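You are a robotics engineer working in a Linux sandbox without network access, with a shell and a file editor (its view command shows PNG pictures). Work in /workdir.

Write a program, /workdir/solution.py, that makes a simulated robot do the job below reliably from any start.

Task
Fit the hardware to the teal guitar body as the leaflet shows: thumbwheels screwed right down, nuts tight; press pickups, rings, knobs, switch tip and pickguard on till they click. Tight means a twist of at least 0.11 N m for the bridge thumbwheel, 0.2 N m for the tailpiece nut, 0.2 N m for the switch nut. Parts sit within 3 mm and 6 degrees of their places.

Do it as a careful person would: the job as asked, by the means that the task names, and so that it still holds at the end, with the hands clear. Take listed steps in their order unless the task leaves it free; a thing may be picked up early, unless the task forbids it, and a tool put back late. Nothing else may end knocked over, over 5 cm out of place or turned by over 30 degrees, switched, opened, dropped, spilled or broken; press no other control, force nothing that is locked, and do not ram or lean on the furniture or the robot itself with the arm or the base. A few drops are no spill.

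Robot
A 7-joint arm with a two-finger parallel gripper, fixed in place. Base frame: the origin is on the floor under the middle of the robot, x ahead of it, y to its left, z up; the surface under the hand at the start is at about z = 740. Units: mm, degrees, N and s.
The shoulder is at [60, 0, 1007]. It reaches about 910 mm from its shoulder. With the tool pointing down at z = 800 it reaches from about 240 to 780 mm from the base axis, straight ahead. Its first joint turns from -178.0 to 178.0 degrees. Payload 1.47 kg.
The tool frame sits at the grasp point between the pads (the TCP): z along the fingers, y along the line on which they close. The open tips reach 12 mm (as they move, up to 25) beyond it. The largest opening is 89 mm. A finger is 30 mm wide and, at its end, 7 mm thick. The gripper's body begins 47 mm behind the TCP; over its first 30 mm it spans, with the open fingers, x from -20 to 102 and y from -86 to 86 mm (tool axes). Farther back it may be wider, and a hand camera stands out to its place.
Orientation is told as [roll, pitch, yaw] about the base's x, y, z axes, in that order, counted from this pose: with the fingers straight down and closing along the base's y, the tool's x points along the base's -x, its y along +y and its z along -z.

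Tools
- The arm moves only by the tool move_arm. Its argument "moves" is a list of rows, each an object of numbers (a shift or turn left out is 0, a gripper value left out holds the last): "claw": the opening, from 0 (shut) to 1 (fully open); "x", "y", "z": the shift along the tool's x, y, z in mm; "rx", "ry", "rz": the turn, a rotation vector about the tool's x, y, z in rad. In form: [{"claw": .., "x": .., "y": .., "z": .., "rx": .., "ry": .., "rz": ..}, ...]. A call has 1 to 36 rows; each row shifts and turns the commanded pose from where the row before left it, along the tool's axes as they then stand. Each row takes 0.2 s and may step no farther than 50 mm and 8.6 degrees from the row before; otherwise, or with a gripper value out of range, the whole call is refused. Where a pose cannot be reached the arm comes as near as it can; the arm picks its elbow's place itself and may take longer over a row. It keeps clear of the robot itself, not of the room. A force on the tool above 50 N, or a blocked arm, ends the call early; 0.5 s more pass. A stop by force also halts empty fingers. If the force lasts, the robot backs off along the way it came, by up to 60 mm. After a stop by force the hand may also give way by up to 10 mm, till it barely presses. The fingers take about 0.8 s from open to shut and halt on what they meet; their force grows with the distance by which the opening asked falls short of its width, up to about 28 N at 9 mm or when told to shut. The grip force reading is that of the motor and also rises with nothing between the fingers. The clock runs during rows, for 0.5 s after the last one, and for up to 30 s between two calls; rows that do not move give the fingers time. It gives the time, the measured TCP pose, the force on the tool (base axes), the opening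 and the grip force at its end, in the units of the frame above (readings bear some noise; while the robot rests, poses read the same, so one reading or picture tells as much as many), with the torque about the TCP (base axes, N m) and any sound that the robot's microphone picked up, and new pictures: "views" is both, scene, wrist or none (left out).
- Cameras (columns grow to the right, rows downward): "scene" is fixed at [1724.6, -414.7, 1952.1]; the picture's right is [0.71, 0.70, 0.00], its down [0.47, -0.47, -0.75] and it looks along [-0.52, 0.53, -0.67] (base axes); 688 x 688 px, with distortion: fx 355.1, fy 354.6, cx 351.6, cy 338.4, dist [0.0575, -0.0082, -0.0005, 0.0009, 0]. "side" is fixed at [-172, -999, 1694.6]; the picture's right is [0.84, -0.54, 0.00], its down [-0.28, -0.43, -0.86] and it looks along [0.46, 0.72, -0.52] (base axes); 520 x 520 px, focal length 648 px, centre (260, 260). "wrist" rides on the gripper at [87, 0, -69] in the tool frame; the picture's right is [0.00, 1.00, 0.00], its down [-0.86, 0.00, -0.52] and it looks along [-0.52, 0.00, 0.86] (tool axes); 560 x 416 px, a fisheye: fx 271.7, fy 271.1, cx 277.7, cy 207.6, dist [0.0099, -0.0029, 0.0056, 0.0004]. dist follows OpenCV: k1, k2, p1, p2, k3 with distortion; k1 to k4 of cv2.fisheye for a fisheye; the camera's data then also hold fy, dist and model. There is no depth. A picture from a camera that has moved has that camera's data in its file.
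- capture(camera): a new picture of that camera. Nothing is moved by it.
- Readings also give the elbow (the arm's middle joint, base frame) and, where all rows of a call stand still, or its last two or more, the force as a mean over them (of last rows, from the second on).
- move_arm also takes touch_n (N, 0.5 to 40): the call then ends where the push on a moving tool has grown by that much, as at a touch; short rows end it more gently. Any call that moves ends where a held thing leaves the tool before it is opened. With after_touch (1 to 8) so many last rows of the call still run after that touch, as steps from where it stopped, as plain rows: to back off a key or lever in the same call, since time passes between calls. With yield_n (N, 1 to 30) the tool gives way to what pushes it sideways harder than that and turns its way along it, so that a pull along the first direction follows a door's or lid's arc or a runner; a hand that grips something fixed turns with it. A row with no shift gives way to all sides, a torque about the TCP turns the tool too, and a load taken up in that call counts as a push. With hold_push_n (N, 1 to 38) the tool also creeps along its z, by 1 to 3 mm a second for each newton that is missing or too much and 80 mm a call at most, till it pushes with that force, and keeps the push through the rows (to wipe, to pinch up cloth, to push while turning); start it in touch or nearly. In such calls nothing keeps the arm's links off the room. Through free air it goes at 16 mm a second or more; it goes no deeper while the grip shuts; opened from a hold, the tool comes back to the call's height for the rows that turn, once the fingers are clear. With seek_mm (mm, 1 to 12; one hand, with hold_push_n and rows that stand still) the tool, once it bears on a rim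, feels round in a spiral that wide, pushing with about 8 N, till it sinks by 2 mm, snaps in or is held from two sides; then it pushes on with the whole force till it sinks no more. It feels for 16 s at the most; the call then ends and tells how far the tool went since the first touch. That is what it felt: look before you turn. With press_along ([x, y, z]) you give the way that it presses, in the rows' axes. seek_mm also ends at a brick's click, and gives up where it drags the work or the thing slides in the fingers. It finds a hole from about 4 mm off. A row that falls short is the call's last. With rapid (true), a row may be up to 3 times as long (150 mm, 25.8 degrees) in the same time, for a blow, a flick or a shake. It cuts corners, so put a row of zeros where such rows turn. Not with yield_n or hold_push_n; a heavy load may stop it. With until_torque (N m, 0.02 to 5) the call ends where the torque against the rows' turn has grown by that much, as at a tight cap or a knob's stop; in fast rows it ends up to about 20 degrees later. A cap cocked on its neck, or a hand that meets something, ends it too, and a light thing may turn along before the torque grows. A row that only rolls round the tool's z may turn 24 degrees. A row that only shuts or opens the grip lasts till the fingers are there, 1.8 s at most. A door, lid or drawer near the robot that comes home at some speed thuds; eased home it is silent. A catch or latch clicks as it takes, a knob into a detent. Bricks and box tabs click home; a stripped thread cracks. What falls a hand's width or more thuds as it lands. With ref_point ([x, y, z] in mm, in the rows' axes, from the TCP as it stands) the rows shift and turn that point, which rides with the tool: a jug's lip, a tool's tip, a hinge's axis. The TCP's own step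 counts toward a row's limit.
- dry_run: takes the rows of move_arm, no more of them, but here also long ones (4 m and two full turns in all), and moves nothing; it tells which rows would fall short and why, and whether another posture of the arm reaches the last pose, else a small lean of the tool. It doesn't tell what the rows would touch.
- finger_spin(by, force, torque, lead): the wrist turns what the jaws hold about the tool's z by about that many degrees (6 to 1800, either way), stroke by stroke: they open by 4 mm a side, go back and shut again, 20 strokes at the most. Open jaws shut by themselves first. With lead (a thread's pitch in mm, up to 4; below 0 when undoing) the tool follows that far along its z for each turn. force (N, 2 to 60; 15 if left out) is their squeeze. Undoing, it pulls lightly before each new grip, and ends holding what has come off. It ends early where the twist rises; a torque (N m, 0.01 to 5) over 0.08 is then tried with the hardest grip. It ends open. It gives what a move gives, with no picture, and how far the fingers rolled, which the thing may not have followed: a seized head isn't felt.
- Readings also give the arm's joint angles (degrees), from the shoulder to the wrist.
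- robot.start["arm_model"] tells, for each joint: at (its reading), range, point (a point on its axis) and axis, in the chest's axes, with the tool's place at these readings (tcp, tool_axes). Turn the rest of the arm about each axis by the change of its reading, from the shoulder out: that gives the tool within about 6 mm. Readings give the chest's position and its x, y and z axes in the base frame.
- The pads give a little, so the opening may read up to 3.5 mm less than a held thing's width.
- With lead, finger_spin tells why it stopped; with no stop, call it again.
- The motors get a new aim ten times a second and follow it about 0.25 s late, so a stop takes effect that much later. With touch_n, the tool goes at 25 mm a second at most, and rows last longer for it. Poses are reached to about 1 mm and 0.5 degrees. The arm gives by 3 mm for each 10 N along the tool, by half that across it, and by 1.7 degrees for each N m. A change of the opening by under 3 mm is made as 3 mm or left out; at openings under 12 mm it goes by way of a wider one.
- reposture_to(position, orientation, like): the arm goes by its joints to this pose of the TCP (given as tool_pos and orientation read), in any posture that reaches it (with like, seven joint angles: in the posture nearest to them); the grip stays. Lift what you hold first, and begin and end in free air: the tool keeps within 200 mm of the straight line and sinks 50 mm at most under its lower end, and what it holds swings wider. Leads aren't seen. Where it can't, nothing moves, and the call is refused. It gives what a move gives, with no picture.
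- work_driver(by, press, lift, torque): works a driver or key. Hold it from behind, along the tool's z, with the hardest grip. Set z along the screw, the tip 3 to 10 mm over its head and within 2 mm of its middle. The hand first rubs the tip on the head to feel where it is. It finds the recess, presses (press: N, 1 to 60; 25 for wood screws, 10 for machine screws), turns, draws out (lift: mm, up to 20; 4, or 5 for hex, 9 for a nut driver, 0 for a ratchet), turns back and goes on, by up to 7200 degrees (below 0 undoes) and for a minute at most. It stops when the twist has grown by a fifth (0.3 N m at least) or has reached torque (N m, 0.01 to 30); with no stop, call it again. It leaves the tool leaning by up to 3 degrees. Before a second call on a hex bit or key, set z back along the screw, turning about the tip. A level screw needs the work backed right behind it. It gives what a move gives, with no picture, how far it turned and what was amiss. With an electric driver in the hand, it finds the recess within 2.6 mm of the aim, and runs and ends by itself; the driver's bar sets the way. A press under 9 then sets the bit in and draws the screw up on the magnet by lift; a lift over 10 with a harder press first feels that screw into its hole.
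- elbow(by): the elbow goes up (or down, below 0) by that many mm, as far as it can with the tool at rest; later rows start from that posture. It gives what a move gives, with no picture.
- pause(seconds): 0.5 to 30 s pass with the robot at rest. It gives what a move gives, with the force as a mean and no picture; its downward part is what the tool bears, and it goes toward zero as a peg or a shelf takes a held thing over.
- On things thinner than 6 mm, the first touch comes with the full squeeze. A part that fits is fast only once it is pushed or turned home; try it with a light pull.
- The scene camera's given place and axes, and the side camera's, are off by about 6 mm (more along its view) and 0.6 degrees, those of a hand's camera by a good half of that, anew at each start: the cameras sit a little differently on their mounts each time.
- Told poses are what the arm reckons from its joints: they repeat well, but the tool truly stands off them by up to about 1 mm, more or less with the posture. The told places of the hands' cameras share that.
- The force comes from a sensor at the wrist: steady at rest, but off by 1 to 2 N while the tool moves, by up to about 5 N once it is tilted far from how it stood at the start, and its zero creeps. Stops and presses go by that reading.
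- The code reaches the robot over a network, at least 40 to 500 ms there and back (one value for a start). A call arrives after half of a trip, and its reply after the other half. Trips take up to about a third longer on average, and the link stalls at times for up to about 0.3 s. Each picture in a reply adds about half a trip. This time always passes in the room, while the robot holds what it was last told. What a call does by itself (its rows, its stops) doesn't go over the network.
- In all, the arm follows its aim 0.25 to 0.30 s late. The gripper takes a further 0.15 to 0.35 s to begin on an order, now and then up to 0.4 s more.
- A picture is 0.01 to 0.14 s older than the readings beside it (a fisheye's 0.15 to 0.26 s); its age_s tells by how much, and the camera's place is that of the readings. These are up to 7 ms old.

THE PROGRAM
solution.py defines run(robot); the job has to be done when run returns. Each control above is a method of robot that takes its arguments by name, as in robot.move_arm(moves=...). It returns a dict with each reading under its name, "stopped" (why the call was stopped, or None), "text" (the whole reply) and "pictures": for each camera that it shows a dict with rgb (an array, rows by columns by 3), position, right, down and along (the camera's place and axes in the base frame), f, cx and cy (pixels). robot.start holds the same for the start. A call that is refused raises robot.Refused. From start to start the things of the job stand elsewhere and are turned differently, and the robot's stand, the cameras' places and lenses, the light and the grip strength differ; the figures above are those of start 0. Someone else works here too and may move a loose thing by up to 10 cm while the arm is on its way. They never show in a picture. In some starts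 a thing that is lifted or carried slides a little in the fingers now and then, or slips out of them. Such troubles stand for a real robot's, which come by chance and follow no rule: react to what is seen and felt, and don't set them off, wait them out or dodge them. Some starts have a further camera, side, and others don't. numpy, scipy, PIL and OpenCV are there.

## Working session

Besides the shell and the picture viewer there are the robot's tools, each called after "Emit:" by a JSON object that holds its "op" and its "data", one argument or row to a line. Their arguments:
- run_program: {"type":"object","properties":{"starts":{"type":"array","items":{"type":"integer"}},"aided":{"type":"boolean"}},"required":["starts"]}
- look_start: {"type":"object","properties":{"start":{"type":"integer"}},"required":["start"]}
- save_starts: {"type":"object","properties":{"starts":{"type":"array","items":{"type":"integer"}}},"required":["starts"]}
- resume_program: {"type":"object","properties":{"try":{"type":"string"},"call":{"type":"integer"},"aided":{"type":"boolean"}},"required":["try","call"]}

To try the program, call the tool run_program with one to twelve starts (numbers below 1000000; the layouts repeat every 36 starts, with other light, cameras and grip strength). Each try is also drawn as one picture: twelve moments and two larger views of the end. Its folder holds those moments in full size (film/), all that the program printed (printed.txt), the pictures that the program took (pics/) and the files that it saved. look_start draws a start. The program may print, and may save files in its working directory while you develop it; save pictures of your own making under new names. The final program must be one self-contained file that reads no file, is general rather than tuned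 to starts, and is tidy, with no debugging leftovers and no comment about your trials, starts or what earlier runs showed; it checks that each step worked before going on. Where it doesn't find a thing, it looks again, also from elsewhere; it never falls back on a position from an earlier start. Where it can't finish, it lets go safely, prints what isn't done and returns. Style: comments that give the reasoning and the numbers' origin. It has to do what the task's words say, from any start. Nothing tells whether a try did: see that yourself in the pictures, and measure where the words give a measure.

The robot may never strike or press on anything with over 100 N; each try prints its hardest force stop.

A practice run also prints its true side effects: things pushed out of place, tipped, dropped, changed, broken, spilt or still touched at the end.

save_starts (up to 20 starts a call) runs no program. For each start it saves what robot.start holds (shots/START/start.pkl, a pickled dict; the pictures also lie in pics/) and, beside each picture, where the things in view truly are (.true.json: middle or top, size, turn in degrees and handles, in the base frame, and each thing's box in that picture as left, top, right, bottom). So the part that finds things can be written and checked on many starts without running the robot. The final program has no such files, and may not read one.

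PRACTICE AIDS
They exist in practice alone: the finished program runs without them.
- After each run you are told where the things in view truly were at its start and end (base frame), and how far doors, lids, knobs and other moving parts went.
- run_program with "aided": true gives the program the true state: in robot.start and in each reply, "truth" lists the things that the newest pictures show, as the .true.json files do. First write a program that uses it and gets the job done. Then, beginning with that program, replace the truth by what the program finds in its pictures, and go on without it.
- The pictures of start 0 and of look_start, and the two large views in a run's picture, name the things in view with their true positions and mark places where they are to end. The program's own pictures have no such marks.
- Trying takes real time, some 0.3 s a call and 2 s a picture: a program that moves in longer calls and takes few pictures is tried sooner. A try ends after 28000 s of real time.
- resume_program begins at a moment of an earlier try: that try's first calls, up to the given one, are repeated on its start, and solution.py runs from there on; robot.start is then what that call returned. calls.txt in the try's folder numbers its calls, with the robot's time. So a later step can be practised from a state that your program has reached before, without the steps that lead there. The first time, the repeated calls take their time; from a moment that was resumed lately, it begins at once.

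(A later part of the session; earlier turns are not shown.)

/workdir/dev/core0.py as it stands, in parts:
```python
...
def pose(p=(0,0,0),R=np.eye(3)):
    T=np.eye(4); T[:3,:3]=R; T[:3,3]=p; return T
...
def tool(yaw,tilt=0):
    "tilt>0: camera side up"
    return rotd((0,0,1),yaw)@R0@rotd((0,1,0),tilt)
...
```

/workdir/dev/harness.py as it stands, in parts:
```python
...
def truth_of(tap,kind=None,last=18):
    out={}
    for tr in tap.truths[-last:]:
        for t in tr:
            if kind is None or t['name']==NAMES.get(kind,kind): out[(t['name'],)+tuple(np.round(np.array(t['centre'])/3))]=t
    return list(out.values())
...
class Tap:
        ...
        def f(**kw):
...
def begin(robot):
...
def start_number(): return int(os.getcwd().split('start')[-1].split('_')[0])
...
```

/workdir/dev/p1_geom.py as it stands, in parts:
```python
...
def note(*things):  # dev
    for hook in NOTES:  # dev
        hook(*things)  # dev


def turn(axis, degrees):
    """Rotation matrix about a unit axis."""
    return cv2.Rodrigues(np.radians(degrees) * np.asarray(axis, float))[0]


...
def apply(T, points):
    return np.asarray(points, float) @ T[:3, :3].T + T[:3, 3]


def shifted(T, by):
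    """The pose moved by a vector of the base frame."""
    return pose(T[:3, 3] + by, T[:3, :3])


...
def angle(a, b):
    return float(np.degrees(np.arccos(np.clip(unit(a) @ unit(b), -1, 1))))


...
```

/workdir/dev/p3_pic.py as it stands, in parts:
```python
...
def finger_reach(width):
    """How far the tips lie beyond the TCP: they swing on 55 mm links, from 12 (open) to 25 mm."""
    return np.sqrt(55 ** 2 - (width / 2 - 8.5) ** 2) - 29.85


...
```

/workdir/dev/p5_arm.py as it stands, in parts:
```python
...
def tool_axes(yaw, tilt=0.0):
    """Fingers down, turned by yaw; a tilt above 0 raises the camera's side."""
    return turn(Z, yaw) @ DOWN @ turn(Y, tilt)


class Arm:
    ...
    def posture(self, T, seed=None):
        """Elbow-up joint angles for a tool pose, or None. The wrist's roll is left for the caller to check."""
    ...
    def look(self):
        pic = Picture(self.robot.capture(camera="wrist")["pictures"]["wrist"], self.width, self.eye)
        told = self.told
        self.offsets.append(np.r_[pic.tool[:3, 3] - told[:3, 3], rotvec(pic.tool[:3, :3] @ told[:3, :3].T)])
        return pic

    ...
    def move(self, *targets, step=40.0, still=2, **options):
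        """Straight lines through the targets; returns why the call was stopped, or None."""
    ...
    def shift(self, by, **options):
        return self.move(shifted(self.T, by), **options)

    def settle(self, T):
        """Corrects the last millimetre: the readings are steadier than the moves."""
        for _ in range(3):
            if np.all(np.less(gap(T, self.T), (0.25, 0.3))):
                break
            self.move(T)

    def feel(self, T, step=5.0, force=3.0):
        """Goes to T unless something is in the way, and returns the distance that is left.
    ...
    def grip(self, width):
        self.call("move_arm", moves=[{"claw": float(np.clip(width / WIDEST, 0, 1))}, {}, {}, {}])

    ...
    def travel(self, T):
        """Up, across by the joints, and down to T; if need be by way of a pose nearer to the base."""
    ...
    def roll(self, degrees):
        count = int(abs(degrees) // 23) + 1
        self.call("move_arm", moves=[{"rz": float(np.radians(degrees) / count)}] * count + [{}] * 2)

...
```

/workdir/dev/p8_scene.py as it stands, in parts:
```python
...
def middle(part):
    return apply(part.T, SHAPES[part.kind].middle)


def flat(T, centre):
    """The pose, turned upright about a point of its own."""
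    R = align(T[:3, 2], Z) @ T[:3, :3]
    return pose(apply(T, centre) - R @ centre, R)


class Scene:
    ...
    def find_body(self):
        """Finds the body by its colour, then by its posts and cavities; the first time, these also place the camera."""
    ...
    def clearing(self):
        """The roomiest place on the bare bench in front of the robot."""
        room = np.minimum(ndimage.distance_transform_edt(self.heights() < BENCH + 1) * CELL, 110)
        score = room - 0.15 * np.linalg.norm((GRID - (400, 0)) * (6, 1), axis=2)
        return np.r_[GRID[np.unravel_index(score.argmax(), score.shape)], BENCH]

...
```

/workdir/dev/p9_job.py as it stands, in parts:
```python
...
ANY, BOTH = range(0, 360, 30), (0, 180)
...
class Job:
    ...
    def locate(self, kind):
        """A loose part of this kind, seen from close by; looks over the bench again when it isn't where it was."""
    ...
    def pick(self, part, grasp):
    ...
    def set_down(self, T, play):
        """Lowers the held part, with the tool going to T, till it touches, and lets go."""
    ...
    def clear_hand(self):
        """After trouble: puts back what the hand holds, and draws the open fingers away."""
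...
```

View /workdir/v/mos.png

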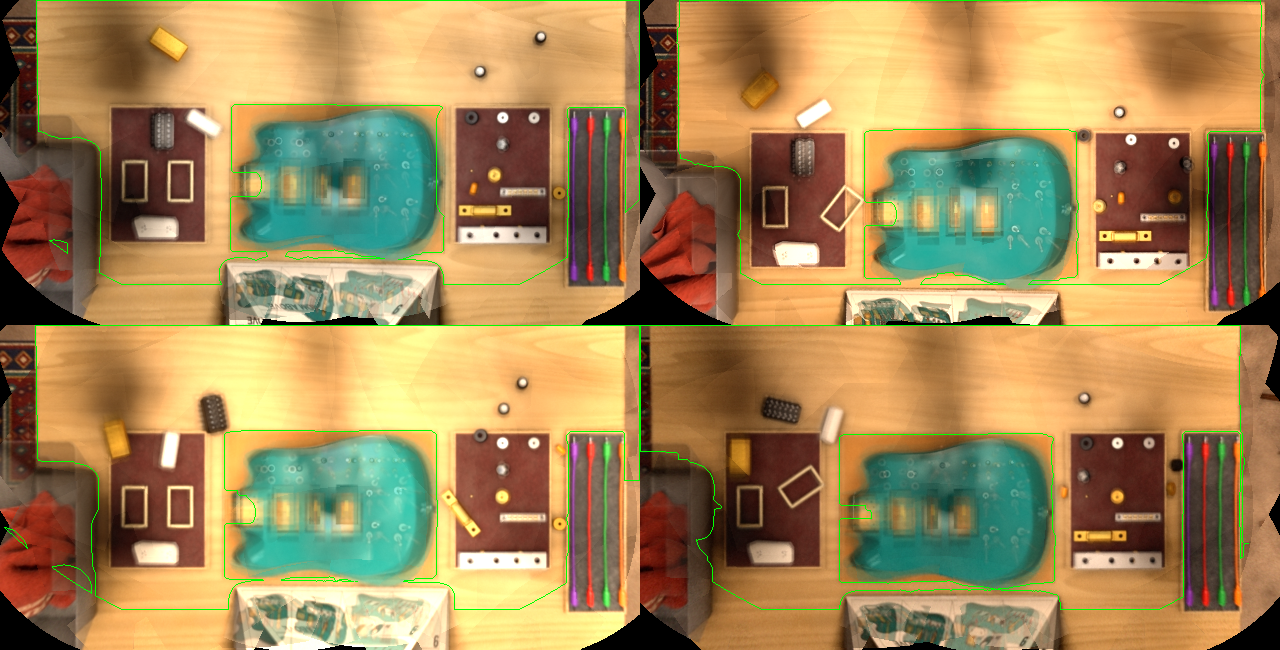

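```bash
cd /workdir; cp -r dev old/dev_b021; cat > dev/exp3.py <<'E'
"thin grasps and top drags"
from harness import *
def tr(tap,kind,at):
    ts=sorted(truth_of(tap,kind,1),key=lambda t:np.linalg.norm(t['centre']-at))[:1]
    return ts and (np.round(ts[0]['centre'],1).tolist(),ts[0].get('tilt'))
def to_bench(job,kind,R=np.eye(3),drop=0):
    part=job.locate(kind); sc=job.scene; shape=SHAPES[kind]; spot=sc.clearing()
    part=sc.loose[0]=part._replace(T=flat(part.T,shape.middle))
    targets=[(pose(spot+(8*Z if kind=='pickguard' else 0),turn(Z,y)@R),0) for y in (0,180)]
    plan=job.plan(part,targets,range(-55,56,5),1.5); job.pick(part,plan[0]); T=plan[1]@inv(job.H)
    if kind=='pickguard':
        T=shifted(pose(R=turn(X,10))@shifted(T,-spot),spot)
    job.set_down(T,10)
def thin(job,tap,kind,trials):
    arm,sc=job.arm,job.scene
    to_bench(job,kind)
    for cant,press,force in trials:
        part=job.locate(kind); P=part.T; w=HOLDS[kind][0][1]; c=apply(P,(0,0,1.5)); tilt=np.degrees(np.arcsin(P[2,1]))
        yaw=np.degrees(np.arctan2(P[1,0],P[0,0])); R0=turn(Z,yaw)@turn(X,cant*np.sign(tilt))
        R=min((R0@DOWN,R0@turn(Z,180)@DOWN),key=lambda R:abs(arm.posture(pose(c,R))[6]))
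        arm.grip(w+8); T=pose(np.r_[c[:2],BENCH+finger_reach(w+8)+(w/2+11)*np.sin(np.radians(cant))],R)
        if cant: T=shifted(T,((c-T[:3,3])@R[:,1])*R[:,1])
        arm.travel(shifted(T,25*Z)); arm.settle(shifted(T,25*Z)); arm.feel(shifted(T,2*Z)); arm.feel(shifted(T,-3*Z),step=1,force=force); z=arm.T[2,3]-T[2,3]
        if press: arm.shift(-press*Z)
        f0=arm.force; arm.grip(0); w1,f1=arm.width,arm.force; here=arm.T
        arm.shift(25*Z,step=10); arm.roll(60); arm.roll(-60); pic=arm.look()
        Pn=pic.tool@inv(here)@P; fits=[fit([pic],SHAPES[kind],U,(8,6,4,3,2,2),(4,4,4,10,10,10)) for U in (Pn,flat(Pn,np.array((0,0,1.5))))]; f=max(fits,key=lambda f:f.quality)
        note('THIN',kind,'tilt',tilt,'cant',cant,'press',press,'touch z',z,'F',f0[2],f1[2],'w',w1,arm.width,'held tilt',np.degrees(np.arcsin(f.T[2,1])),'q',f.quality,tr(tap,kind,c))
        arm.feel(shifted(here,1*Z),step=3); arm.grip(w+10); arm.shift(25*Z)
def drags(job,tap,kinds):
    arm,sc=job.arm,job.scene
    for kind,lie in kinds:
        try:
            part=job.locate(kind); shape=SHAPES[kind]; spot=sc.clearing()
            if angle(part.T[:3,2],Z)>15 and not lie: continue
            targets=[(pose(spot-(shape.points@R[2]).min()*Z,R),0) for R in (turn(Z,y)@turn(X,lie) for y in ANY)]
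            plan=job.plan(part,targets,range(-180,180,5),2.8); job.pick(part,plan[0]); job.set_down(plan[1]@inv(job.H),10)
            for force,off,way in ((3,0,X),(6,0,-X),(4,10,Y),(4,0,-Y)):
                part=job.locate(kind); c=middle(part); top=apply(part.T,shape.points)[:,2].max()
                R=min((tool_axes(np.degrees(np.arctan2(way[1],way[0]))+k) for k in (0,180)),key=lambda R:abs(arm.posture(pose(c,R))[6]))
                T=pose(np.r_[c[:2],top+finger_reach(0)]+off*way,R); arm.grip(0); arm.travel(shifted(T,15*Z)); arm.feel(shifted(T,-3*Z),step=2,force=2); a=arm.T
                arm.move(shifted(a,25*way),step=2.5,hold_push_n=force); F=arm.force; b=arm.T; arm.shift(25*Z)
                sc.loose[0]=part._replace(T=shifted(part.T,15*way)); p2=job.locate(kind)
                note('DRAG',kind,lie,'f',force,'off',off,'axis.way',abs(part.T[:3,2]@way),'hand',b[:3,3]-a[:3,3],'part',middle(p2)-c,'tilt',angle(p2.T[:3,2],Z),'F',F)
        except Trouble as e: note('TROUBLE',e); job.clear_hand()
        except Exception: traceback.print_exc(file=sys.stdout); job.clear_hand()
def run(robot):
    tap,log=begin(robot); sys.stdout=log; job=Job(tap); n=start_number(); job.scene.find_body()
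    try:
        k=n%36
        if k in (0,2): thin(job,tap,'pickguard',[(0,0,2),(0,1,2),(8,0,2),(8,1,2),(15,0,2),(0,-0.7,2)][::1 if k else -1])
        if k in (4,6): thin(job,tap,'control plate',[(0,0,2),(0,1,2),(0,-0.7,2),(0,2,2),(5,0,2),(0,0,1.2)][::1 if k==4 else -1])
        if k==11: drags(job,tap,[('thumbwheel',0),('knob',0)])
        if k==12: drags(job,tap,[('switch tip',90),('tailpiece nut',0)])
    except Exception: traceback.print_exc(file=log)
    note('END')
E
cat > solution.py <<'E'
import sys; sys.path.insert(0,'/workdir/dev')
from exp3 import run
E
```

```text
(no output)
```

Emit:
{"op": "run_program", "data": {
  "starts": [504,506,508,510,515,516],
  "aided": true
}}

```text
start 504: the program ran to its end; ended at 427 s after 249 calls; force stops 0; side effects: none; picture: runs/022_start504/film.png
truly, at the start (base frame, mm): guitar body middle [608.0, 37.0, 777.0], turned -90.0 degrees; guitar bridge middle [633.0, 405.0, 755.0], turned 0.0 degrees; tailpiece middle [670.0, 330.0, 756.0], turned 0.0 degrees; control plate middle [718.0, 365.0, 757.0], turned -90.0 degrees; bridge thumbwheel middle [485.0, 427.0, 752.0], turned -90.0 degrees; bridge thumbwheel middle [485.0, 365.0, 752.0], turned -90.0 degrees; tailpiece nut middle [635.0, 477.0, 746.0], turned 2.0 degrees; tailpiece nut middle [599.0, 350.0, 754.0], turned -89.0 degrees; neck pickup middle [339.0, -305.0, 753.0], turned 146.0 degrees; middle pickup middle [497.0, -235.0, 757.0], turned 82.0 degrees; bridge pickup middle [512.0, -315.0, 761.0], turned -90.0 degrees; pickup ring middle [612.0, -280.0, 752.0], turned -90.0 degrees; pickup ring middle [612.0, -370.0, 752.0], turned -90.0 degrees; switch nut middle [485.0, 303.0, 752.0], turned -90.0 degrees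; switch tip middle [625.0, 308.0, 754.0], turned -104.0 degrees; dome knob middle [324.0, 440.0, 749.0], turned -4.0 degrees
truly, at the end (base frame, mm): guitar body middle [608.0, 37.0, 777.0], turned -90.0 degrees; guitar bridge middle [633.0, 405.0, 755.0], turned 0.0 degrees; tailpiece middle [670.0, 330.0, 756.0], turned 0.0 degrees; control plate middle [718.0, 365.0, 757.0], turned -90.0 degrees; bridge thumbwheel middle [485.0, 427.0, 752.0], turned -90.0 degrees; bridge thumbwheel middle [485.0, 365.0, 752.0], turned -90.0 degrees; tailpiece nut middle [635.0, 477.0, 746.0], turned 2.0 degrees; tailpiece nut middle [599.0, 350.0, 754.0], turned -89.0 degrees; neck pickup middle [339.0, -305.0, 753.0], turned 146.0 degrees; middle pickup middle [497.0, -235.0, 757.0], turned 82.0 degrees; bridge pickup middle [512.0, -315.0, 761.0], turned -90.0 degrees; pickup ring middle [612.0, -280.0, 752.0], turned -90.0 degrees; pickup ring middle [612.0, -370.0, 752.0], turned -90.0 degrees; switch nut middle [485.0, 303.0, 752.0], turned -90.0 degrees; dome knob middle [324.0, 440.0, 749.0], turned -4.0 degrees; dome knob middle [538.0, 365.0, 757.0], turned -90.0 degrees

start 506: the program ran to its end; ended at 497 s after 253 calls; force stops 0; side effects: none; picture: runs/022_start506/film.png
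truly, at the start (base frame, mm): guitar body middle [609.0, 23.0, 777.0], turned -90.0 degrees; guitar bridge middle [633.0, 405.0, 755.0], turned 0.0 degrees; tailpiece middle [672.0, 357.0, 756.0], turned 178.0 degrees; control plate middle [718.0, 365.0, 757.0], turned -90.0 degrees; bridge thumbwheel middle [490.0, 470.0, 750.0], turned -60.0 degrees; bridge thumbwheel middle [485.0, 365.0, 752.0], turned -90.0 degrees; tailpiece nut middle [590.0, 455.0, 754.0], turned 80.0 degrees; tailpiece nut middle [621.0, 292.0, 754.0], turned -177.0 degrees; neck pickup middle [512.0, -387.0, 761.0], turned -90.0 degrees; middle pickup middle [488.0, -247.0, 757.0], turned 111.0 degrees; bridge pickup middle [420.0, -281.0, 753.0], turned -160.0 degrees; pickup ring middle [612.0, -280.0, 752.0], turned -90.0 degrees; pickup ring middle [612.0, -370.0, 752.0], turned -90.0 degrees; switch nut middle [496.0, 259.0, 750.0], turned -152.0 degrees; switch tip middle [659.0, 447.0, 754.0], turned -135.0 degrees; dome knob middle [407.0, 402.0, 749.0], turned 119.0 degrees
truly, at the end (base frame, mm): guitar body middle [609.0, 23.0, 777.0], turned -90.0 degrees; guitar bridge middle [633.0, 405.0, 755.0], turned 0.0 degrees; tailpiece middle [672.0, 357.0, 756.0], turned 178.0 degrees; control plate middle [718.0, 365.0, 757.0], turned -90.0 degrees; bridge thumbwheel middle [490.0, 470.0, 750.0], turned -60.0 degrees; bridge thumbwheel middle [485.0, 365.0, 752.0], turned -90.0 degrees; tailpiece nut middle [590.0, 455.0, 754.0], turned 80.0 degrees; tailpiece nut middle [621.0, 292.0, 754.0], turned -177.0 degrees; neck pickup middle [512.0, -387.0, 761.0], turned -90.0 degrees; middle pickup middle [488.0, -247.0, 757.0], turned 113.0 degrees; bridge pickup middle [420.0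, -281.0, 753.0], turned -160.0 degrees; pickup ring middle [612.0, -280.0, 752.0], turned -90.0 degrees; pickup ring middle [612.0, -370.0, 752.0], turned -90.0 degrees; switch nut middle [496.0, 259.0, 750.0], turned -152.0 degrees; switch tip middle [659.0, 447.0, 754.0], turned -135.0 degrees; dome knob middle [407.0, 402.0, 749.0], turned 119.0 degrees

start 508: the program ran to its end; ended at 109 s after 59 calls; force stops 0; side effects: none; picture: runs/022_start508/film.png
truly, at the start (base frame, mm): guitar body middle [609.0, -27.0, 777.0], turned -90.0 degrees; guitar bridge middle [633.0, 355.0, 755.0], turned 0.0 degrees; tailpiece middle [670.0, 280.0, 756.0], turned 0.0 degrees; control plate middle [718.0, 315.0, 757.0], turned -90.0 degrees; bridge thumbwheel middle [485.0, 377.0, 752.0], turned -90.0 degrees; bridge thumbwheel middle [485.0, 315.0, 752.0], turned -90.0 degrees; tailpiece nut middle [627.0, 429.0, 746.0], turned 156.0 degrees; tailpiece nut middle [591.0, 315.0, 754.0], turned -90.0 degrees; neck pickup middle [502.0, -466.0, 761.0], turned 86.0 degrees; middle pickup middle [448.0, -297.0, 753.0], turned 179.0 degrees; bridge pickup middle [512.0, -365.0, 761.0], turned -90.0 degrees; pickup ring middle [586.0, -284.0, 752.0], turned -148.0 degrees; pickup ring middle [612.0, -420.0, 752.0], turned -90.0 degrees; switch nut middle [493.0, 235.0, 752.0], turned -63.0 degrees; switch tip middle [639.0, 277.0, 754.0], turned 84.0 degrees; dome knob middle [545.0, 402.0, 757.0], turned -91.0 degrees
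truly, at the end (base frame, mm): guitar body middle [609.0, -27.0, 777.0], turned -90.0 degrees; guitar bridge middle [633.0, 355.0, 755.0], turned 0.0 degrees; tailpiece middle [670.0, 280.0, 756.0], turned 0.0 degrees; control plate middle [718.0, 315.0, 757.0], turned -90.0 degrees; bridge thumbwheel middle [485.0, 377.0, 752.0], turned -90.0 degrees; bridge thumbwheel middle [485.0, 315.0, 752.0], turned -90.0 degrees; tailpiece nut middle [627.0, 429.0, 746.0], turned 156.0 degrees; tailpiece nut middle [591.0, 315.0, 754.0], turned -90.0 degrees; neck pickup middle [502.0, -466.0, 761.0], turned 86.0 degrees; middle pickup middle [448.0, -297.0, 753.0], turned 179.0 degrees; bridge pickup middle [512.0, -365.0, 761.0], turned -90.0 degrees; pickup ring middle [586.0, -284.0, 752.0], turned -148.0 degrees; pickup ring middle [612.0, -420.0, 752.0], turned -90.0 degrees; switch nut middle [493.0, 235.0, 752.0], turned -63.0 degrees; switch tip middle [639.0, 277.0, 754.0], turned 84.0 degrees; dome knob middle [545.0, 402.0, 757.0], turned -91.0 degrees

start 510: the program ran to its end; ended at 397 s after 250 calls; force stops 0; side effects: none; picture: runs/022_start510/film.png
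truly, at the start (base frame, mm): guitar body middle [609.0, -27.0, 777.0], turned -90.0 degrees; guitar bridge middle [633.0, 355.0, 755.0], turned 0.0 degrees; tailpiece middle [651.0, 243.0, 756.0], turned -30.0 degrees; control plate middle [718.0, 315.0, 757.0], turned -90.0 degrees; bridge thumbwheel middle [485.0, 377.0, 752.0], turned -90.0 degrees; bridge thumbwheel middle [485.0, 315.0, 752.0], turned -90.0 degrees; tailpiece nut middle [591.0, 377.0, 754.0], turned -90.0 degrees; tailpiece nut middle [591.0, 315.0, 754.0], turned -90.0 degrees; neck pickup middle [452.0, -468.0, 760.0], turned 152.0 degrees; middle pickup middle [512.0, -305.0, 761.0], turned -90.0 degrees; bridge pickup middle [427.0, -350.0, 753.0], turned -156.0 degrees; pickup ring middle [587.0, -318.0, 752.0], turned -1.0 degrees; pickup ring middle [612.0, -420.0, 752.0], turned -90.0 degrees; switch nut middle [451.0, 263.0, 749.0], turned -11.0 degrees; switch tip middle [665.0, 403.0, 754.0], turned -31.0 degrees; dome knob middle [538.0, 377.0, 757.0], turned -90.0 degrees
truly, at the end (base frame, mm): guitar body middle [609.0, -27.0, 777.0], turned -90.0 degrees; guitar bridge middle [633.0, 355.0, 755.0], turned 0.0 degrees; tailpiece middle [651.0, 243.0, 756.0], turned -30.0 degrees; control plate middle [356.0, -12.0, 741.0], turned 0.0 degrees; bridge thumbwheel middle [485.0, 377.0, 752.0], turned -90.0 degrees; bridge thumbwheel middle [485.0, 315.0, 752.0], turned -90.0 degrees; tailpiece nut middle [591.0, 377.0, 754.0], turned -90.0 degrees; tailpiece nut middle [591.0, 315.0, 754.0], turned -90.0 degrees; neck pickup middle [452.0, -468.0, 760.0], turned 152.0 degrees; middle pickup middle [512.0, -305.0, 761.0], turned -90.0 degrees; bridge pickup middle [427.0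, -350.0, 753.0], turned -156.0 degrees; pickup ring middle [587.0, -318.0, 752.0], turned -1.0 degrees; pickup ring middle [612.0, -420.0, 752.0], turned -90.0 degrees; switch nut middle [451.0, 263.0, 749.0], turned -11.0 degrees; switch tip middle [665.0, 403.0, 754.0], turned -31.0 degrees; dome knob middle [538.0, 377.0, 757.0], turned -90.0 degrees

start 515: the program ran to its end; ended at 521 s after 323 calls; force stops 0; side effects: none; picture: runs/022_start515/film.png
truly, at the start (base frame, mm): guitar body middle [609.0, -77.0, 777.0], turned -90.0 degrees; guitar bridge middle [643.0, 342.0, 755.0], turned -1.0 degrees; tailpiece middle [670.0, 230.0, 756.0], turned 0.0 degrees; control plate middle [718.0, 265.0, 757.0], turned -90.0 degrees; bridge thumbwheel middle [485.0, 327.0, 752.0], turned -90.0 degrees; bridge thumbwheel middle [485.0, 265.0, 752.0], turned -90.0 degrees; tailpiece nut middle [589.0, 374.0, 749.0], turned -104.0 degrees; tailpiece nut middle [592.0, 254.0, 754.0], turned -78.0 degrees; neck pickup middle [476.0, -499.0, 761.0], turned 114.0 degrees; middle pickup middle [444.0, -326.0, 754.0], turned 180.0 degrees; bridge pickup middle [457.0, -408.0, 761.0], turned -127.0 degrees; pickup ring middle [613.0, -368.0, 752.0], turned -90.0 degrees; pickup ring middle [613.0, -458.0, 752.0], turned -90.0 degrees; switch nut middle [511.0, 214.0, 752.0], turned 112.0 degrees; switch tip middle [580.0, 153.0, 746.0], turned -80.0 degrees; dome knob middle [370.0, 324.0, 749.0], turned -135.0 degrees
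truly, at the end (base frame, mm): guitar body middle [609.0, -77.0, 777.0], turned -90.0 degrees; guitar bridge middle [643.0, 342.0, 755.0], turned -1.0 degrees; tailpiece middle [670.0, 230.0, 756.0], turned 0.0 degrees; control plate middle [718.0, 265.0, 757.0], turned -90.0 degrees; bridge thumbwheel middle [355.0, 51.0, 744.0], turned 115.0 degrees; bridge thumbwheel middle [485.0, 265.0, 752.0], turned -90.0 degrees; tailpiece nut middle [589.0, 374.0, 749.0], turned -104.0 degrees; tailpiece nut middle [592.0, 254.0, 754.0], turned -78.0 degrees; neck pickup middle [476.0, -499.0, 761.0], turned 114.0 degrees; middle pickup middle [444.0, -326.0, 754.0], turned 180.0 degrees; bridge pickup middle [457.0, -408.0, 761.0], turned -127.0 degrees; pickup ring middle [613.0, -368.0, 752.0], turned -90.0 degrees; pickup ring middle [613.0, -458.0, 752.0], turned -90.0 degrees; switch nut middle [511.0, 214.0, 752.0], turned 112.0 degrees; switch tip middle [580.0, 153.0, 746.0], turned -80.0 degrees; dome knob middle [370.0, 324.0, 749.0], turned -135.0 degrees

start 516: the program ran to its end; ended at 625 s after 375 calls; force stops 0; side effects: none; picture: runs/022_start516/film.png
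truly, at the start (base frame, mm): guitar body middle [609.0, 23.0, 777.0], turned -90.0 degrees; guitar bridge middle [633.0, 405.0, 755.0], turned 0.0 degrees; tailpiece middle [670.0, 404.0, 756.0], turned 2.0 degrees; control plate middle [718.0, 365.0, 757.0], turned -90.0 degrees; bridge thumbwheel middle [545.0, 472.0, 749.0], turned -131.0 degrees; bridge thumbwheel middle [485.0, 365.0, 752.0], turned -90.0 degrees; tailpiece nut middle [593.0, 475.0, 748.0], turned 126.0 degrees; tailpiece nut middle [591.0, 338.0, 754.0], turned 20.0 degrees; neck pickup middle [389.0, -289.0, 753.0], turned 164.0 degrees; middle pickup middle [512.0, -255.0, 761.0], turned -90.0 degrees; bridge pickup middle [503.0, -335.0, 761.0], turned -19.0 degrees; pickup ring middle [612.0, -280.0, 752.0], turned -90.0 degrees; pickup ring middle [612.0, -370.0, 752.0], turned -90.0 degrees; switch nut middle [485.0, 303.0, 752.0], turned -90.0 degrees; switch tip middle [532.0, 270.0, 754.0], turned -168.0 degrees; dome knob middle [417.0, 433.0, 749.0], turned 168.0 degrees
truly, at the end (base frame, mm): guitar body middle [609.0, 23.0, 777.0], turned -90.0 degrees; guitar bridge middle [633.0, 405.0, 755.0], turned 0.0 degrees; tailpiece middle [670.0, 404.0, 756.0], turned 2.0 degrees; control plate middle [718.0, 365.0, 757.0], turned -90.0 degrees; bridge thumbwheel middle [485.0, 365.0, 752.0], turned -90.0 degrees; tailpiece nut middle [351.0, -2.0, 746.0], turned 175.0 degrees; neck pickup middle [389.0, -289.0, 753.0], turned 164.0 degrees; middle pickup middle [512.0, -255.0, 761.0], turned -90.0 degrees; bridge pickup middle [503.0, -335.0, 761.0], turned -19.0 degrees; pickup ring middle [612.0, -280.0, 752.0], turned -90.0 degrees; pickup ring middle [612.0, -370.0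, 752.0], turned -90.0 degrees; switch nut middle [485.0, 303.0, 752.0], turned -90.0 degrees; switch tip middle [385.0, -166.0, 746.0], turned -37.0 degrees; dome knob middle [417.0, 433.0, 749.0], turned 168.0 degrees; dome knob middle [538.0, 365.0, 757.0], turned -90.0 degrees; dome knob middle [414.0, 336.0, 749.0], turned 148.0 degrees
```

```bash
cd /workdir; for r in runs/022_*; do echo == $r; grep -E "THIN|DRAG|TROUBLE|Error|left the" $r/log.txt | cut -c1-220; done
```

```text
== runs/022_start504
#104 t192 THIN pickguard tilt -0.87 cant 0 press -0.70 touch z 0.16 F -0.27 -0.18 w 42.20 42.20 held tilt 0.74 q 0.69 []
#132 t238 THIN pickguard tilt -0.36 cant 15 press 0 touch z 0.08 F -0.10 6.53 w 16.30 4.10 held tilt 9.13 q 0.16 []
#162 t284 THIN pickguard tilt 19.14 cant 8 press 1 touch z 0.18 F 2.93 2.97 w 41.40 41.40 held tilt 21.07 q 0.75 []
#190 t330 THIN pickguard tilt -0.36 cant 8 press 0 touch z -0.03 F 0.30 1.79 w 42.20 42.20 held tilt 1.01 q 0.73 []
#218 t375 THIN pickguard tilt -0.80 cant 0 press 1 touch z 0.36 F 2.78 4.74 w 42.20 42.20 held tilt 0.96 q 0.70 []
#246 t421 THIN pickguard tilt -0.59 cant 0 press 0 touch z 0.26 F 0.60 2.25 w 42.20 42.20 held tilt 1.59 q 0.70 []
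== runs/022_start506
#103 t221 THIN pickguard tilt 19.60 cant 0 press 0 touch z 0.60 F 0.30 2.62 w 40.90 40.90 held tilt 20.27 q 0.69 []
#133 t276 THIN pickguard tilt 20.16 cant 0 press 1 touch z 0.68 F 3.40 4.56 w 40.90 40.30 held tilt 20.31 q 0.73 []
#161 t329 THIN pickguard tilt 19.99 cant 8 press 0 touch z 0.40 F -0.50 0.00 w 41.70 41.70 held tilt 20.75 q 0.78 []
#190 t382 THIN pickguard tilt 0.54 cant 8 press 1 touch z 0.31 F 2.38 2.55 w 42.00 42.00 held tilt 0.54 q 0.71 []
#218 t434 THIN pickguard tilt -0.79 cant 15 press 0 touch z 0.43 F 0.80 6.89 w 16.50 3.90 held tilt 5.25 q 0.15 []
#250 t490 THIN pickguard tilt 20.28 cant 0 press -0.70 touch z 0.38 F 0.07 1.92 w 40.90 40.90 held tilt 20.75 q 0.71 []
== runs/022_start508
TypeError: 'NoneType' object is not subscriptable
== runs/022_start510
#104 t177 THIN control plate tilt 0.23 cant 0 press 0 touch z -0.19 F -0.30 2.70 w 32.00 32.00 held tilt 0.02 q 0.81 ([354.0, 0.0, 765.0], 0)
#132 t219 THIN control plate tilt 0.48 cant 5 press 0 touch z 0.46 F 0.50 2.37 w 0.00 0.00 held tilt 2.49 q 0.16 ([355.0, -12.0, 741.0], 0)
#162 t265 THIN control plate tilt 0.74 cant 0 press 2 touch z 0.33 F 5.98 6.63 w 32.00 32.00 held tilt 0.03 q 0.81 ([354.0, -12.0, 764.0], 0)
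#190 t306 THIN control plate tilt 0.51 cant 0 press -0.70 touch z 0.32 F 0.14 0.32 w 32.00 32.00 held tilt 0.08 q 0.81 ([356.0, -12.0, 766.0], 0)
#219 t350 THIN control plate tilt 0.34 cant 0 press 1 touch z 0.09 F 3.09 4.75 w 32.00 32.00 held tilt 0.11 q 0.81 ([355.0, -12.0, 765.0], 0)
#247 t391 THIN control plate tilt 0.46 cant 0 press 0 touch z 0.29 F 0.40 1.59 w 32.00 32.00 held tilt -0.18 q 0.81 ([356.0, -12.0, 766.0], 0)
== runs/022_start515
#105 t186 DRAG thumbwheel 0 f 3 off 0 axis.way 0.06 hand [24.1 -0.4 0.0] part [21.9 -0.7 -0.4] tilt 4.84 F [-1.6 0.4 3.1]
#133 t228 DRAG thumbwheel 0 f 6 off 0 axis.way 0.06 hand [-22.0 0.7 0.2] part [-23.9 -0.0 0.3] tilt 1.33 F [1.9 -0.2 6.3]
#160 t269 DRAG thumbwheel 0 f 4 off 10 axis.way 0.02 hand [0.6 25.3 -0.1] part [1.0 23.9 -0.2] tilt 3.38 F [0.2 -1.3 3.4]
#187 t308 DRAG thumbwheel 0 f 4 off 0 axis.way 0.00 hand [1.7 -24.6 -0.2] part [0.7 -22.6 -0.1] tilt 2.29 F [0.1 2.3 3.8]
#243 t402 DRAG knob 0 f 3 off 0 axis.way 0.00 hand [25.2 -0.4 -0.1] part [25.0 -0.2 -0.4] tilt 0.18 F [-1.5 0.4 3.4]
#269 t441 DRAG knob 0 f 6 off 0 axis.way 0.00 hand [-21.9 -0.9 0.2] part [-22.9 -0.1 -0.1] tilt 0.74 F [1.5 0.5 6.5]
#296 t482 DRAG knob 0 f 4 off 10 axis.way 0.01 hand [1.2 24.7 0.0] part [0.4 24.9 0.1] tilt 0.89 F [-0.1 -1.4 3.6]
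#323 t521 DRAG knob 0 f 4 off 0 axis.way 0.01 hand [1.5 -25.0 0.2] part [0.7 -25.9 0.3] tilt 0.74 F [-0.2 1.9 4.2]
== runs/022_start516
#106 t198 DRAG switch tip 90 f 3 off 0 axis.way 0.00 hand [24.9 -0.3 -0.1] part [12.4 -0.5 0.1] tilt 88.30 F [0.2 0.4 2.8]
#133 t241 DRAG switch tip 90 f 6 off 0 axis.way 0.02 hand [-23.4 -0.2 -0.4] part [-8.6 0.1 0.5] tilt 89.42 F [0.6 1.9 5.9]
#211 t354 DRAG switch tip 90 f 4 off 10 axis.way 1.00 hand [-0.3 24.6 -4.9] part [-0.6 -1.8 0.1] tilt 88.73 F [0.1 0.3 0.0]
#238 t399 DRAG switch tip 90 f 4 off 0 axis.way 0.79 hand [-0.1 -25.8 0.5] part [3.8 -5.5 -0.1] tilt 88.45 F [0.7 1.2 4.1]
#294 t497 DRAG tailpiece nut 0 f 3 off 0 axis.way 0.06 hand [25.0 0.1 -0.1] part [21.6 -0.1 0.3] tilt 3.56 F [-0.6 0.4 2.9]
#321 t541 DRAG tailpiece nut 0 f 6 off 0 axis.way 0.03 hand [-23.2 -0.1 -0.2] part [-23.9 -0.2 -0.1] tilt 0.95 F [0.5 -0.3 6.2]
#348 t583 DRAG tailpiece nut 0 f 4 off 10 axis.way 0.00 hand [0.5 24.2 -0.1] part [0.0 22.6 0.1] tilt 3.35 F [-0.2 -1.9 5.1]
#375 t624 DRAG tailpiece nut 0 f 4 off 0 axis.way 0.02 hand [0.9 -25.1 -0.4] part [0.2 -23.8 0.1] tilt 3.63 F [0.1 2.0 3.9]
```

```bash
cd /workdir; python - <<'E'
import glob,re,collections,numpy as np
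q=collections.defaultdict(list); big=[]
for f in sorted(glob.glob('runs/021*/log.txt')+glob.glob('runs/019*/log.txt')):
    kind=None
    for l in open(f):
        m=re.match(r'#(\d+) t\d+ (.*)',l)
        if not m: continue
        s=m[2]
        if s.startswith('====='): kind=s[6:].split(' real')[0]
        if s.startswith('follow'):
            v=[float(x) for x in re.findall(r'-?\d+\.\d+',s)]; q[kind].append(v[-1])
            if v[-1]<0.36 or np.hypot(v[0],v[1])>2.5: big.append((f[5:17],m[1],kind,v[:2],v[5],v[-1]))
        if s.startswith('body') and kind: big.append((f[5:17],m[1],'BODY',s[:50]))
for k,v in q.items(): print(k,len(v),np.percentile(v,[0,5,50]).round(2))
for b in big[:40]: print(*b)
E
grep -h REFUSED runs/021*/log.txt | cut -c1-230 | sed 's/^#[0-9]* //' | sed 's/[0-9.-]\+/N/g' | sort | uniq -c
```

```text
thumbwheel 166 [0.57 0.63 0.73]
tailpiece 118 [0.66 0.67 0.74]
bridge 123 [0.26 0.71 0.76]
tailpiece nut 132 [0.54 0.66 0.76]
bridge pickup 86 [0.63 0.67 0.74]
middle pickup 51 [0.57 0.62 0.73]
neck pickup 55 [0.56 0.59 0.73]
ring 115 [0.43 0.52 0.66]
control plate 59 [0.14 0.56 0.65]
switch nut 73 [0.2  0.26 0.55]
knob 160 [0.31 0.49 0.62]
switch tip 75 [0.55 0.57 0.65]
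pickguard 72 [0.33 0.37 0.62]
021_start469 5252 knob [-1.5, -0.4] 0.1 0.34
021_start473 4864 switch nut [-0.2, -0.4] -0.5 0.3
021_start473 4880 BODY body (654.2 -25.1 784.3 0.0 0.1 -2.0) 0.65 (92.7 2
021_start473 4908 switch nut [-1.2, -0.7] -0.2 0.28
021_start473 4924 BODY body (642.8 -25.2 784.1 0.0 0.1 -3.2) 0.65 (92.7 2
021_start473 4950 switch nut [-0.7, -0.2] -0.6 0.29
021_start473 4966 BODY body (631.8 -24.6 784.2 0.1 0.0 -4.9) 0.68 (92.7 2
021_start473 5011 switch nut [-0.3, -0.5] -0.2 0.27
021_start473 5027 BODY body (617.5 -25.2 784.0 0.1 0.1 -6.0) 0.67 (92.7 2
021_start473 5054 switch nut [-0.6, -0.5] -0.5 0.33
021_start473 5096 switch nut [-0.0, -0.1] 0.2 0.34
021_start473 5118 switch nut [1.0, -0.0] -0.0 0.26
021_start473 5135 BODY body (607.8 -24.4 784.1 0.1 0.1 -6.8) 0.67 (92.7 2
021_start473 5163 switch nut [-2.7, -0.3] -0.5 0.27
021_start473 5179 BODY body (591.0 -22.6 784.1 0.0 0.0 -8.0) 0.71 (92.7 2
021_start473 5205 switch nut [-1.3, -0.8] -0.3 0.34
021_start473 5247 switch nut [-0.0, -0.2] 0.2 0.35
021_start473 5351 switch nut [-0.2, 0.2] -0.0 0.35
021_start473 5373 switch nut [0.8, -0.2] -0.3 0.27
021_start473 5390 BODY body (580.4 -21.6 784.2 0.1 0.0 -8.7) 0.67 (92.7 2
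021_start473 5450 switch nut [-3.2, -0.7] 0.1 0.69
021_start476 2214 control plate [1.1, -1.8] 0.0 0.14
021_start476 2230 BODY body (615.2 12.1 784.3 -0.0 0.6 1.9) 0.59 (88.5 0.
021_start477 1809 bridge [-2.7, 1.5] -0.6 0.26
021_start477 1825 BODY body (607.9 -67.2 783.8 0.1 0.2 1.5) 0.77 (84.4 -0
021_start477 3240 switch nut [-1.3, 0.1] 0.2 0.27
021_start477 3256 BODY body (599.5 -67.6 784.2 0.0 0.1 -0.5) 0.70 (84.4 -
021_start478 3865 pickguard [-0.8, 0.5] 0.1 0.35
021_start488 2991 pickguard [0.9, 0.2] -0.1 0.33
021_start488 3007 BODY body (622.5 -20.9 784.1 -0.1 -0.0 0.1) 0.43 (83.0 
021_start488 3023 BODY body (622.7 -20.7 784.1 -0.1 -0.0 -0.1) 0.41 (83.0
021_start488 3039 BODY body (622.8 -20.5 784.1 -0.2 -0.0 0.0) 0.37 (83.0 
021_start488 3055 BODY body (623.1 -20.9 784.1 -0.1 0.0 -0.1) 0.42 (83.0 
021_start488 3097 pickguard [0.8, 0.1] -0.1 0.33
021_start497 4353 switch nut [0.9, -2.5] -0.5 0.33
021_start497 4395 switch nut [1.1, -0.1] -0.1 0.35
021_start497 4417 switch nut [-1.4, -0.3] 0.5 0.31
021_start497 4434 BODY body (606.2 72.8 784.0 -0.2 0.0 -1.1) 0.65 (82.5 1
021_start497 4463 switch nut [-0.6, -1.3] -0.4 0.35
021_start497 4618 switch nut [-0.4, -0.1] -0.3 0.34
     38 reposture_to REFUSED it found no way there; nothing moved
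```

```bash
cd /workdir; awk -v a=3190 -v b=3390 '/^#/{n=substr($1,2)+0} n>=a&&n<=b' runs/021_start477/log.txt | grep -vE '^    |trying again' | cut -c1-230 | head -40; awk -v a=3205 -v b=3236 '/^#/{n=substr($1,2)+0} n>=a&&n<=b' runs/021_start477/all.txt | cut -c1-170 | tail -14
```

```text
#3197 t4815 close switch nut (347.8 -21.7 739.9 2.4 0.6 154.5) 0.65 0.94 known 0.64 0.92
#3197 t4815 plan switch nut 0.82 [7.7] 8 (347.8 -21.5 766.0 -180.0 0.0 -115.5) (514.4 -84.5 819.5 -179.7 0.1 91.5)
#3203 t4824 still (0.1 -0.8 0.0 1.0 -0.2 -0.0) 0.60
#3207 t4830 down 1.44 [6.3] [0.2 0.7 -0.5]
#3208 t4832 gripped 25.50
#3213 t4841 hand switch nut (0.1 -1.0 -0.2 0.2 0.0 0.0) 0.56 (0.1 -2.4 -1.6 -0.7 -0.0 -0.0) 0.60 TRUTH [0.8 0.7 -0.2] 180
#3213 t4841 follow (0.3 -0.6 0.0 0.0 0.0 -0.3) 0.59
#3219 t4851 touch (-93.6 -15.0 12.1 0.1 0.0 0.0) [0.1 0.6 -0.1]
#3220 t4854 move_arm p=[514.7 -84.2 814.3] F=[0.2 0.3 0.5] w=25.5 the tool went since the first touch: [-0.6, -0.1, -9.5] | stopped in row 3: it sank and bears again, or is held from two sides
#3220 t4854 seek (-94.4 -15.5 2.3 0.1 0.0 0.0) [-1.6 0.1 3.4]
#3226 t4927 finger_spin p=[515.9 -84.5 816.1] F=[0.0 0.6 -0.3] w=38.4 fingers rolled: 1200.0 | strokes: 7
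#3226 t4927 spin [0.6 0.1 2.0]
#3227 t4990 finger_spin p=[513.9 -83.6 817.8] F=[0.2 0.6 -0.3] w=38.4 fingers rolled: 900.0 | strokes: 6
#3227 t4990 spin [-1.4 1.0 3.7]
#3228 t5052 finger_spin p=[513.6 -84.8 819.6] F=[0.4 0.4 0.1] w=38.4 fingers rolled: 900.0 | strokes: 6
#3228 t5052 spin [-1.7 -0.2 5.5]
#3229 t5121 finger_spin p=[513.6 -84.7 818.7] F=[0.6 0.4 0.3] w=37.6 fingers rolled: 890.0 | strokes: 6
#3229 t5121 spin [-1.7 -0.1 4.6]
#3230 t5162 finger_spin p=[515.1 -84.0 822.3] F=[0.5 0.0 0.3] w=7.2 fingers rolled: 360.0 | strokes: 3
#3230 t5162 spin [-0.2 0.6 8.2]
#3230 t5162 TROUBLE the switch nut isn't between the fingers
#3233 t5166 reposture_to p=[518.1 -85.1 875.4] F=[0.2 0.4 0.3] w=0.0 stopped: the held thing left the tool
#3240 t5175 follow (-1.3 0.1 -0.0 -0.0 -0.0 0.2) 0.27
#3256 t5192 body (599.5 -67.6 784.2 0.0 0.1 -0.5) 0.70 (84.4 -0.9 -69.3 -31.6 0.1 90.0)
#3263 t5204 inspect switch nut (-0.5 0.0 -0.1 0.1 0.0 -0.2) 0.69 1.00
#3269 t5280 finger_spin p=[505.4 -81.4 814.3] F=[0.0 0.5 0.2] w=38.8 fingers rolled: 1060.0 | strokes: 7
#3269 t5280 spin [-0.7 0.4 0.2]
#3270 t5343 finger_spin p=[505.3 -82.3 814.9] F=[0.3 0.8 0.3] w=38.8 fingers rolled: 900.0 | strokes: 6
#3270 t5343 spin [-0.8 -0.5 0.8]
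#3271 t5405 finger_spin p=[504.8 -82.3 815.7] F=[0.1 0.4 0.1] w=38.8 fingers rolled: 900.0 | strokes: 6
#3271 t5405 spin [-1.3 -0.5 1.6]
#3272 t5467 finger_spin p=[505.4 -82.6 816.8] F=[0.0 0.3 0.2] w=38.8 fingers rolled: 900.0 | strokes: 6
#3272 t5467 spin [-0.7 -0.8 2.7]
#3273 t5528 finger_spin p=[505.6 -81.8 817.8] F=[0.1 0.3 -0.3] w=38.8 fingers rolled: 900.0 | strokes: 6
#3273 t5528 spin [-0.5 0.0 3.7]
#3274 t5591 finger_spin p=[505.6 -81.9 818.6] F=[0.0 0.2 0.0] w=38.8 fingers rolled: 900.0 | strokes: 6
#3274 t5591 spin [-0.5 -0.1 4.5]
#3274 t5591 TROUBLE the switch nut doesn't get tight
#3283 t5601 close switch nut (505.2 -81.8 787.4 1.5 1.2 -101.3) 0.71 1.00 known 0.71 0.98
#3283 t5601 plan switch nut 5.95 [2.5] 8 (488.2 -79.0 813.4 -177.1 -66.5 -13.9) (352.0 116.1 769.5 180.0 25.0 90.0)
#3222 t4857 move_arm n=3 touch_n=3.0 p=[516.0 -84.6 814.2] o=[0.1 -0.3 -89.0] F=[0.1 0.8 -0.3] w=33.4 
#3223 t4858 move_arm n=3  p=[514.7 -84.1 814.4] o=[-0.6 0.1 -89.0] F=[0.5 0.7 -0.4] w=33.4 
#3224 t4860 move_arm n=3  p=[515.3 -85.0 813.2] o=[-0.6 0.0 -89.0] F=[0.2 0.7 -0.2] w=33.4 
#3225 t4861 move_arm n=3  p=[515.1 -85.1 814.3] o=[0.1 -0.3 -89.0] F=[0.2 0.6 -0.5] w=33.4 
#3226 t4927 finger_spin n=0 by=1800 force=15 torque=0.27 lead=0.1 p=[515.9 -84.5 816.1] o=[-0.2 -0.3 -29.8] F=[0.0 0.6 -0.3] w=38.4 
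#3227 t4990 finger_spin n=0 by=1800 force=15 torque=0.27 lead=0.1 p=[513.9 -83.6 817.8] o=[-0.5 -0.7 -30.4] F=[0.2 0.6 -0.3] w=38.4 
#3228 t5052 finger_spin n=0 by=1800 force=15 torque=0.27 lead=0.1 p=[513.6 -84.8 819.6] o=[-0.4 -0.7 -30.8] F=[0.4 0.4 0.1] w=38.4 
#3229 t5121 finger_spin n=0 by=1800 force=15 torque=0.26142857142857145 lead=0.1 p=[513.6 -84.7 818.7] o=[-0.6 -0.4 -21.0] F=[0.6 0.4 0.3] w=37.6 
#3230 t5162 finger_spin n=0 by=1800 force=15 torque=0.2232857142857143 lead=0.1 p=[515.1 -84.0 822.3] o=[0.4 0.8 159.0] F=[0.5 0.0 0.3] w=7.2 the grip shut on nothing
#3231 t5163 move_arm n=5  p=[512.4 -83.8 845.5] o=[0.5 0.4 158.9] F=[-2.5 0.2 -13.0] w=7.2 
#3232 t5164 move_arm n=1  p=[514.3 -83.4 860.7] o=[0.4 0.7 159.0] F=[1.8 1.8 -14.6] w=4.2 
#3233 t5166 reposture_to n=0  p=[518.1 -85.1 875.4] o=[-0.8 1.2 134.7] F=[0.2 0.4 0.3] w=0.0 the held thing left the tool; the commanded pose is now the 
#3234 t5169 move_arm n=13  p=[515.4 -83.2 886.3] o=[-0.3 0.4 49.3] F=[0.3 0.4 0.1] w=0.0 
#3235 t5170 move_arm n=3  p=[515.4 -83.2 886.3] o=[-0.2 0.4 49.4] F=[0.4 0.4 0.2] w=0.0 
```

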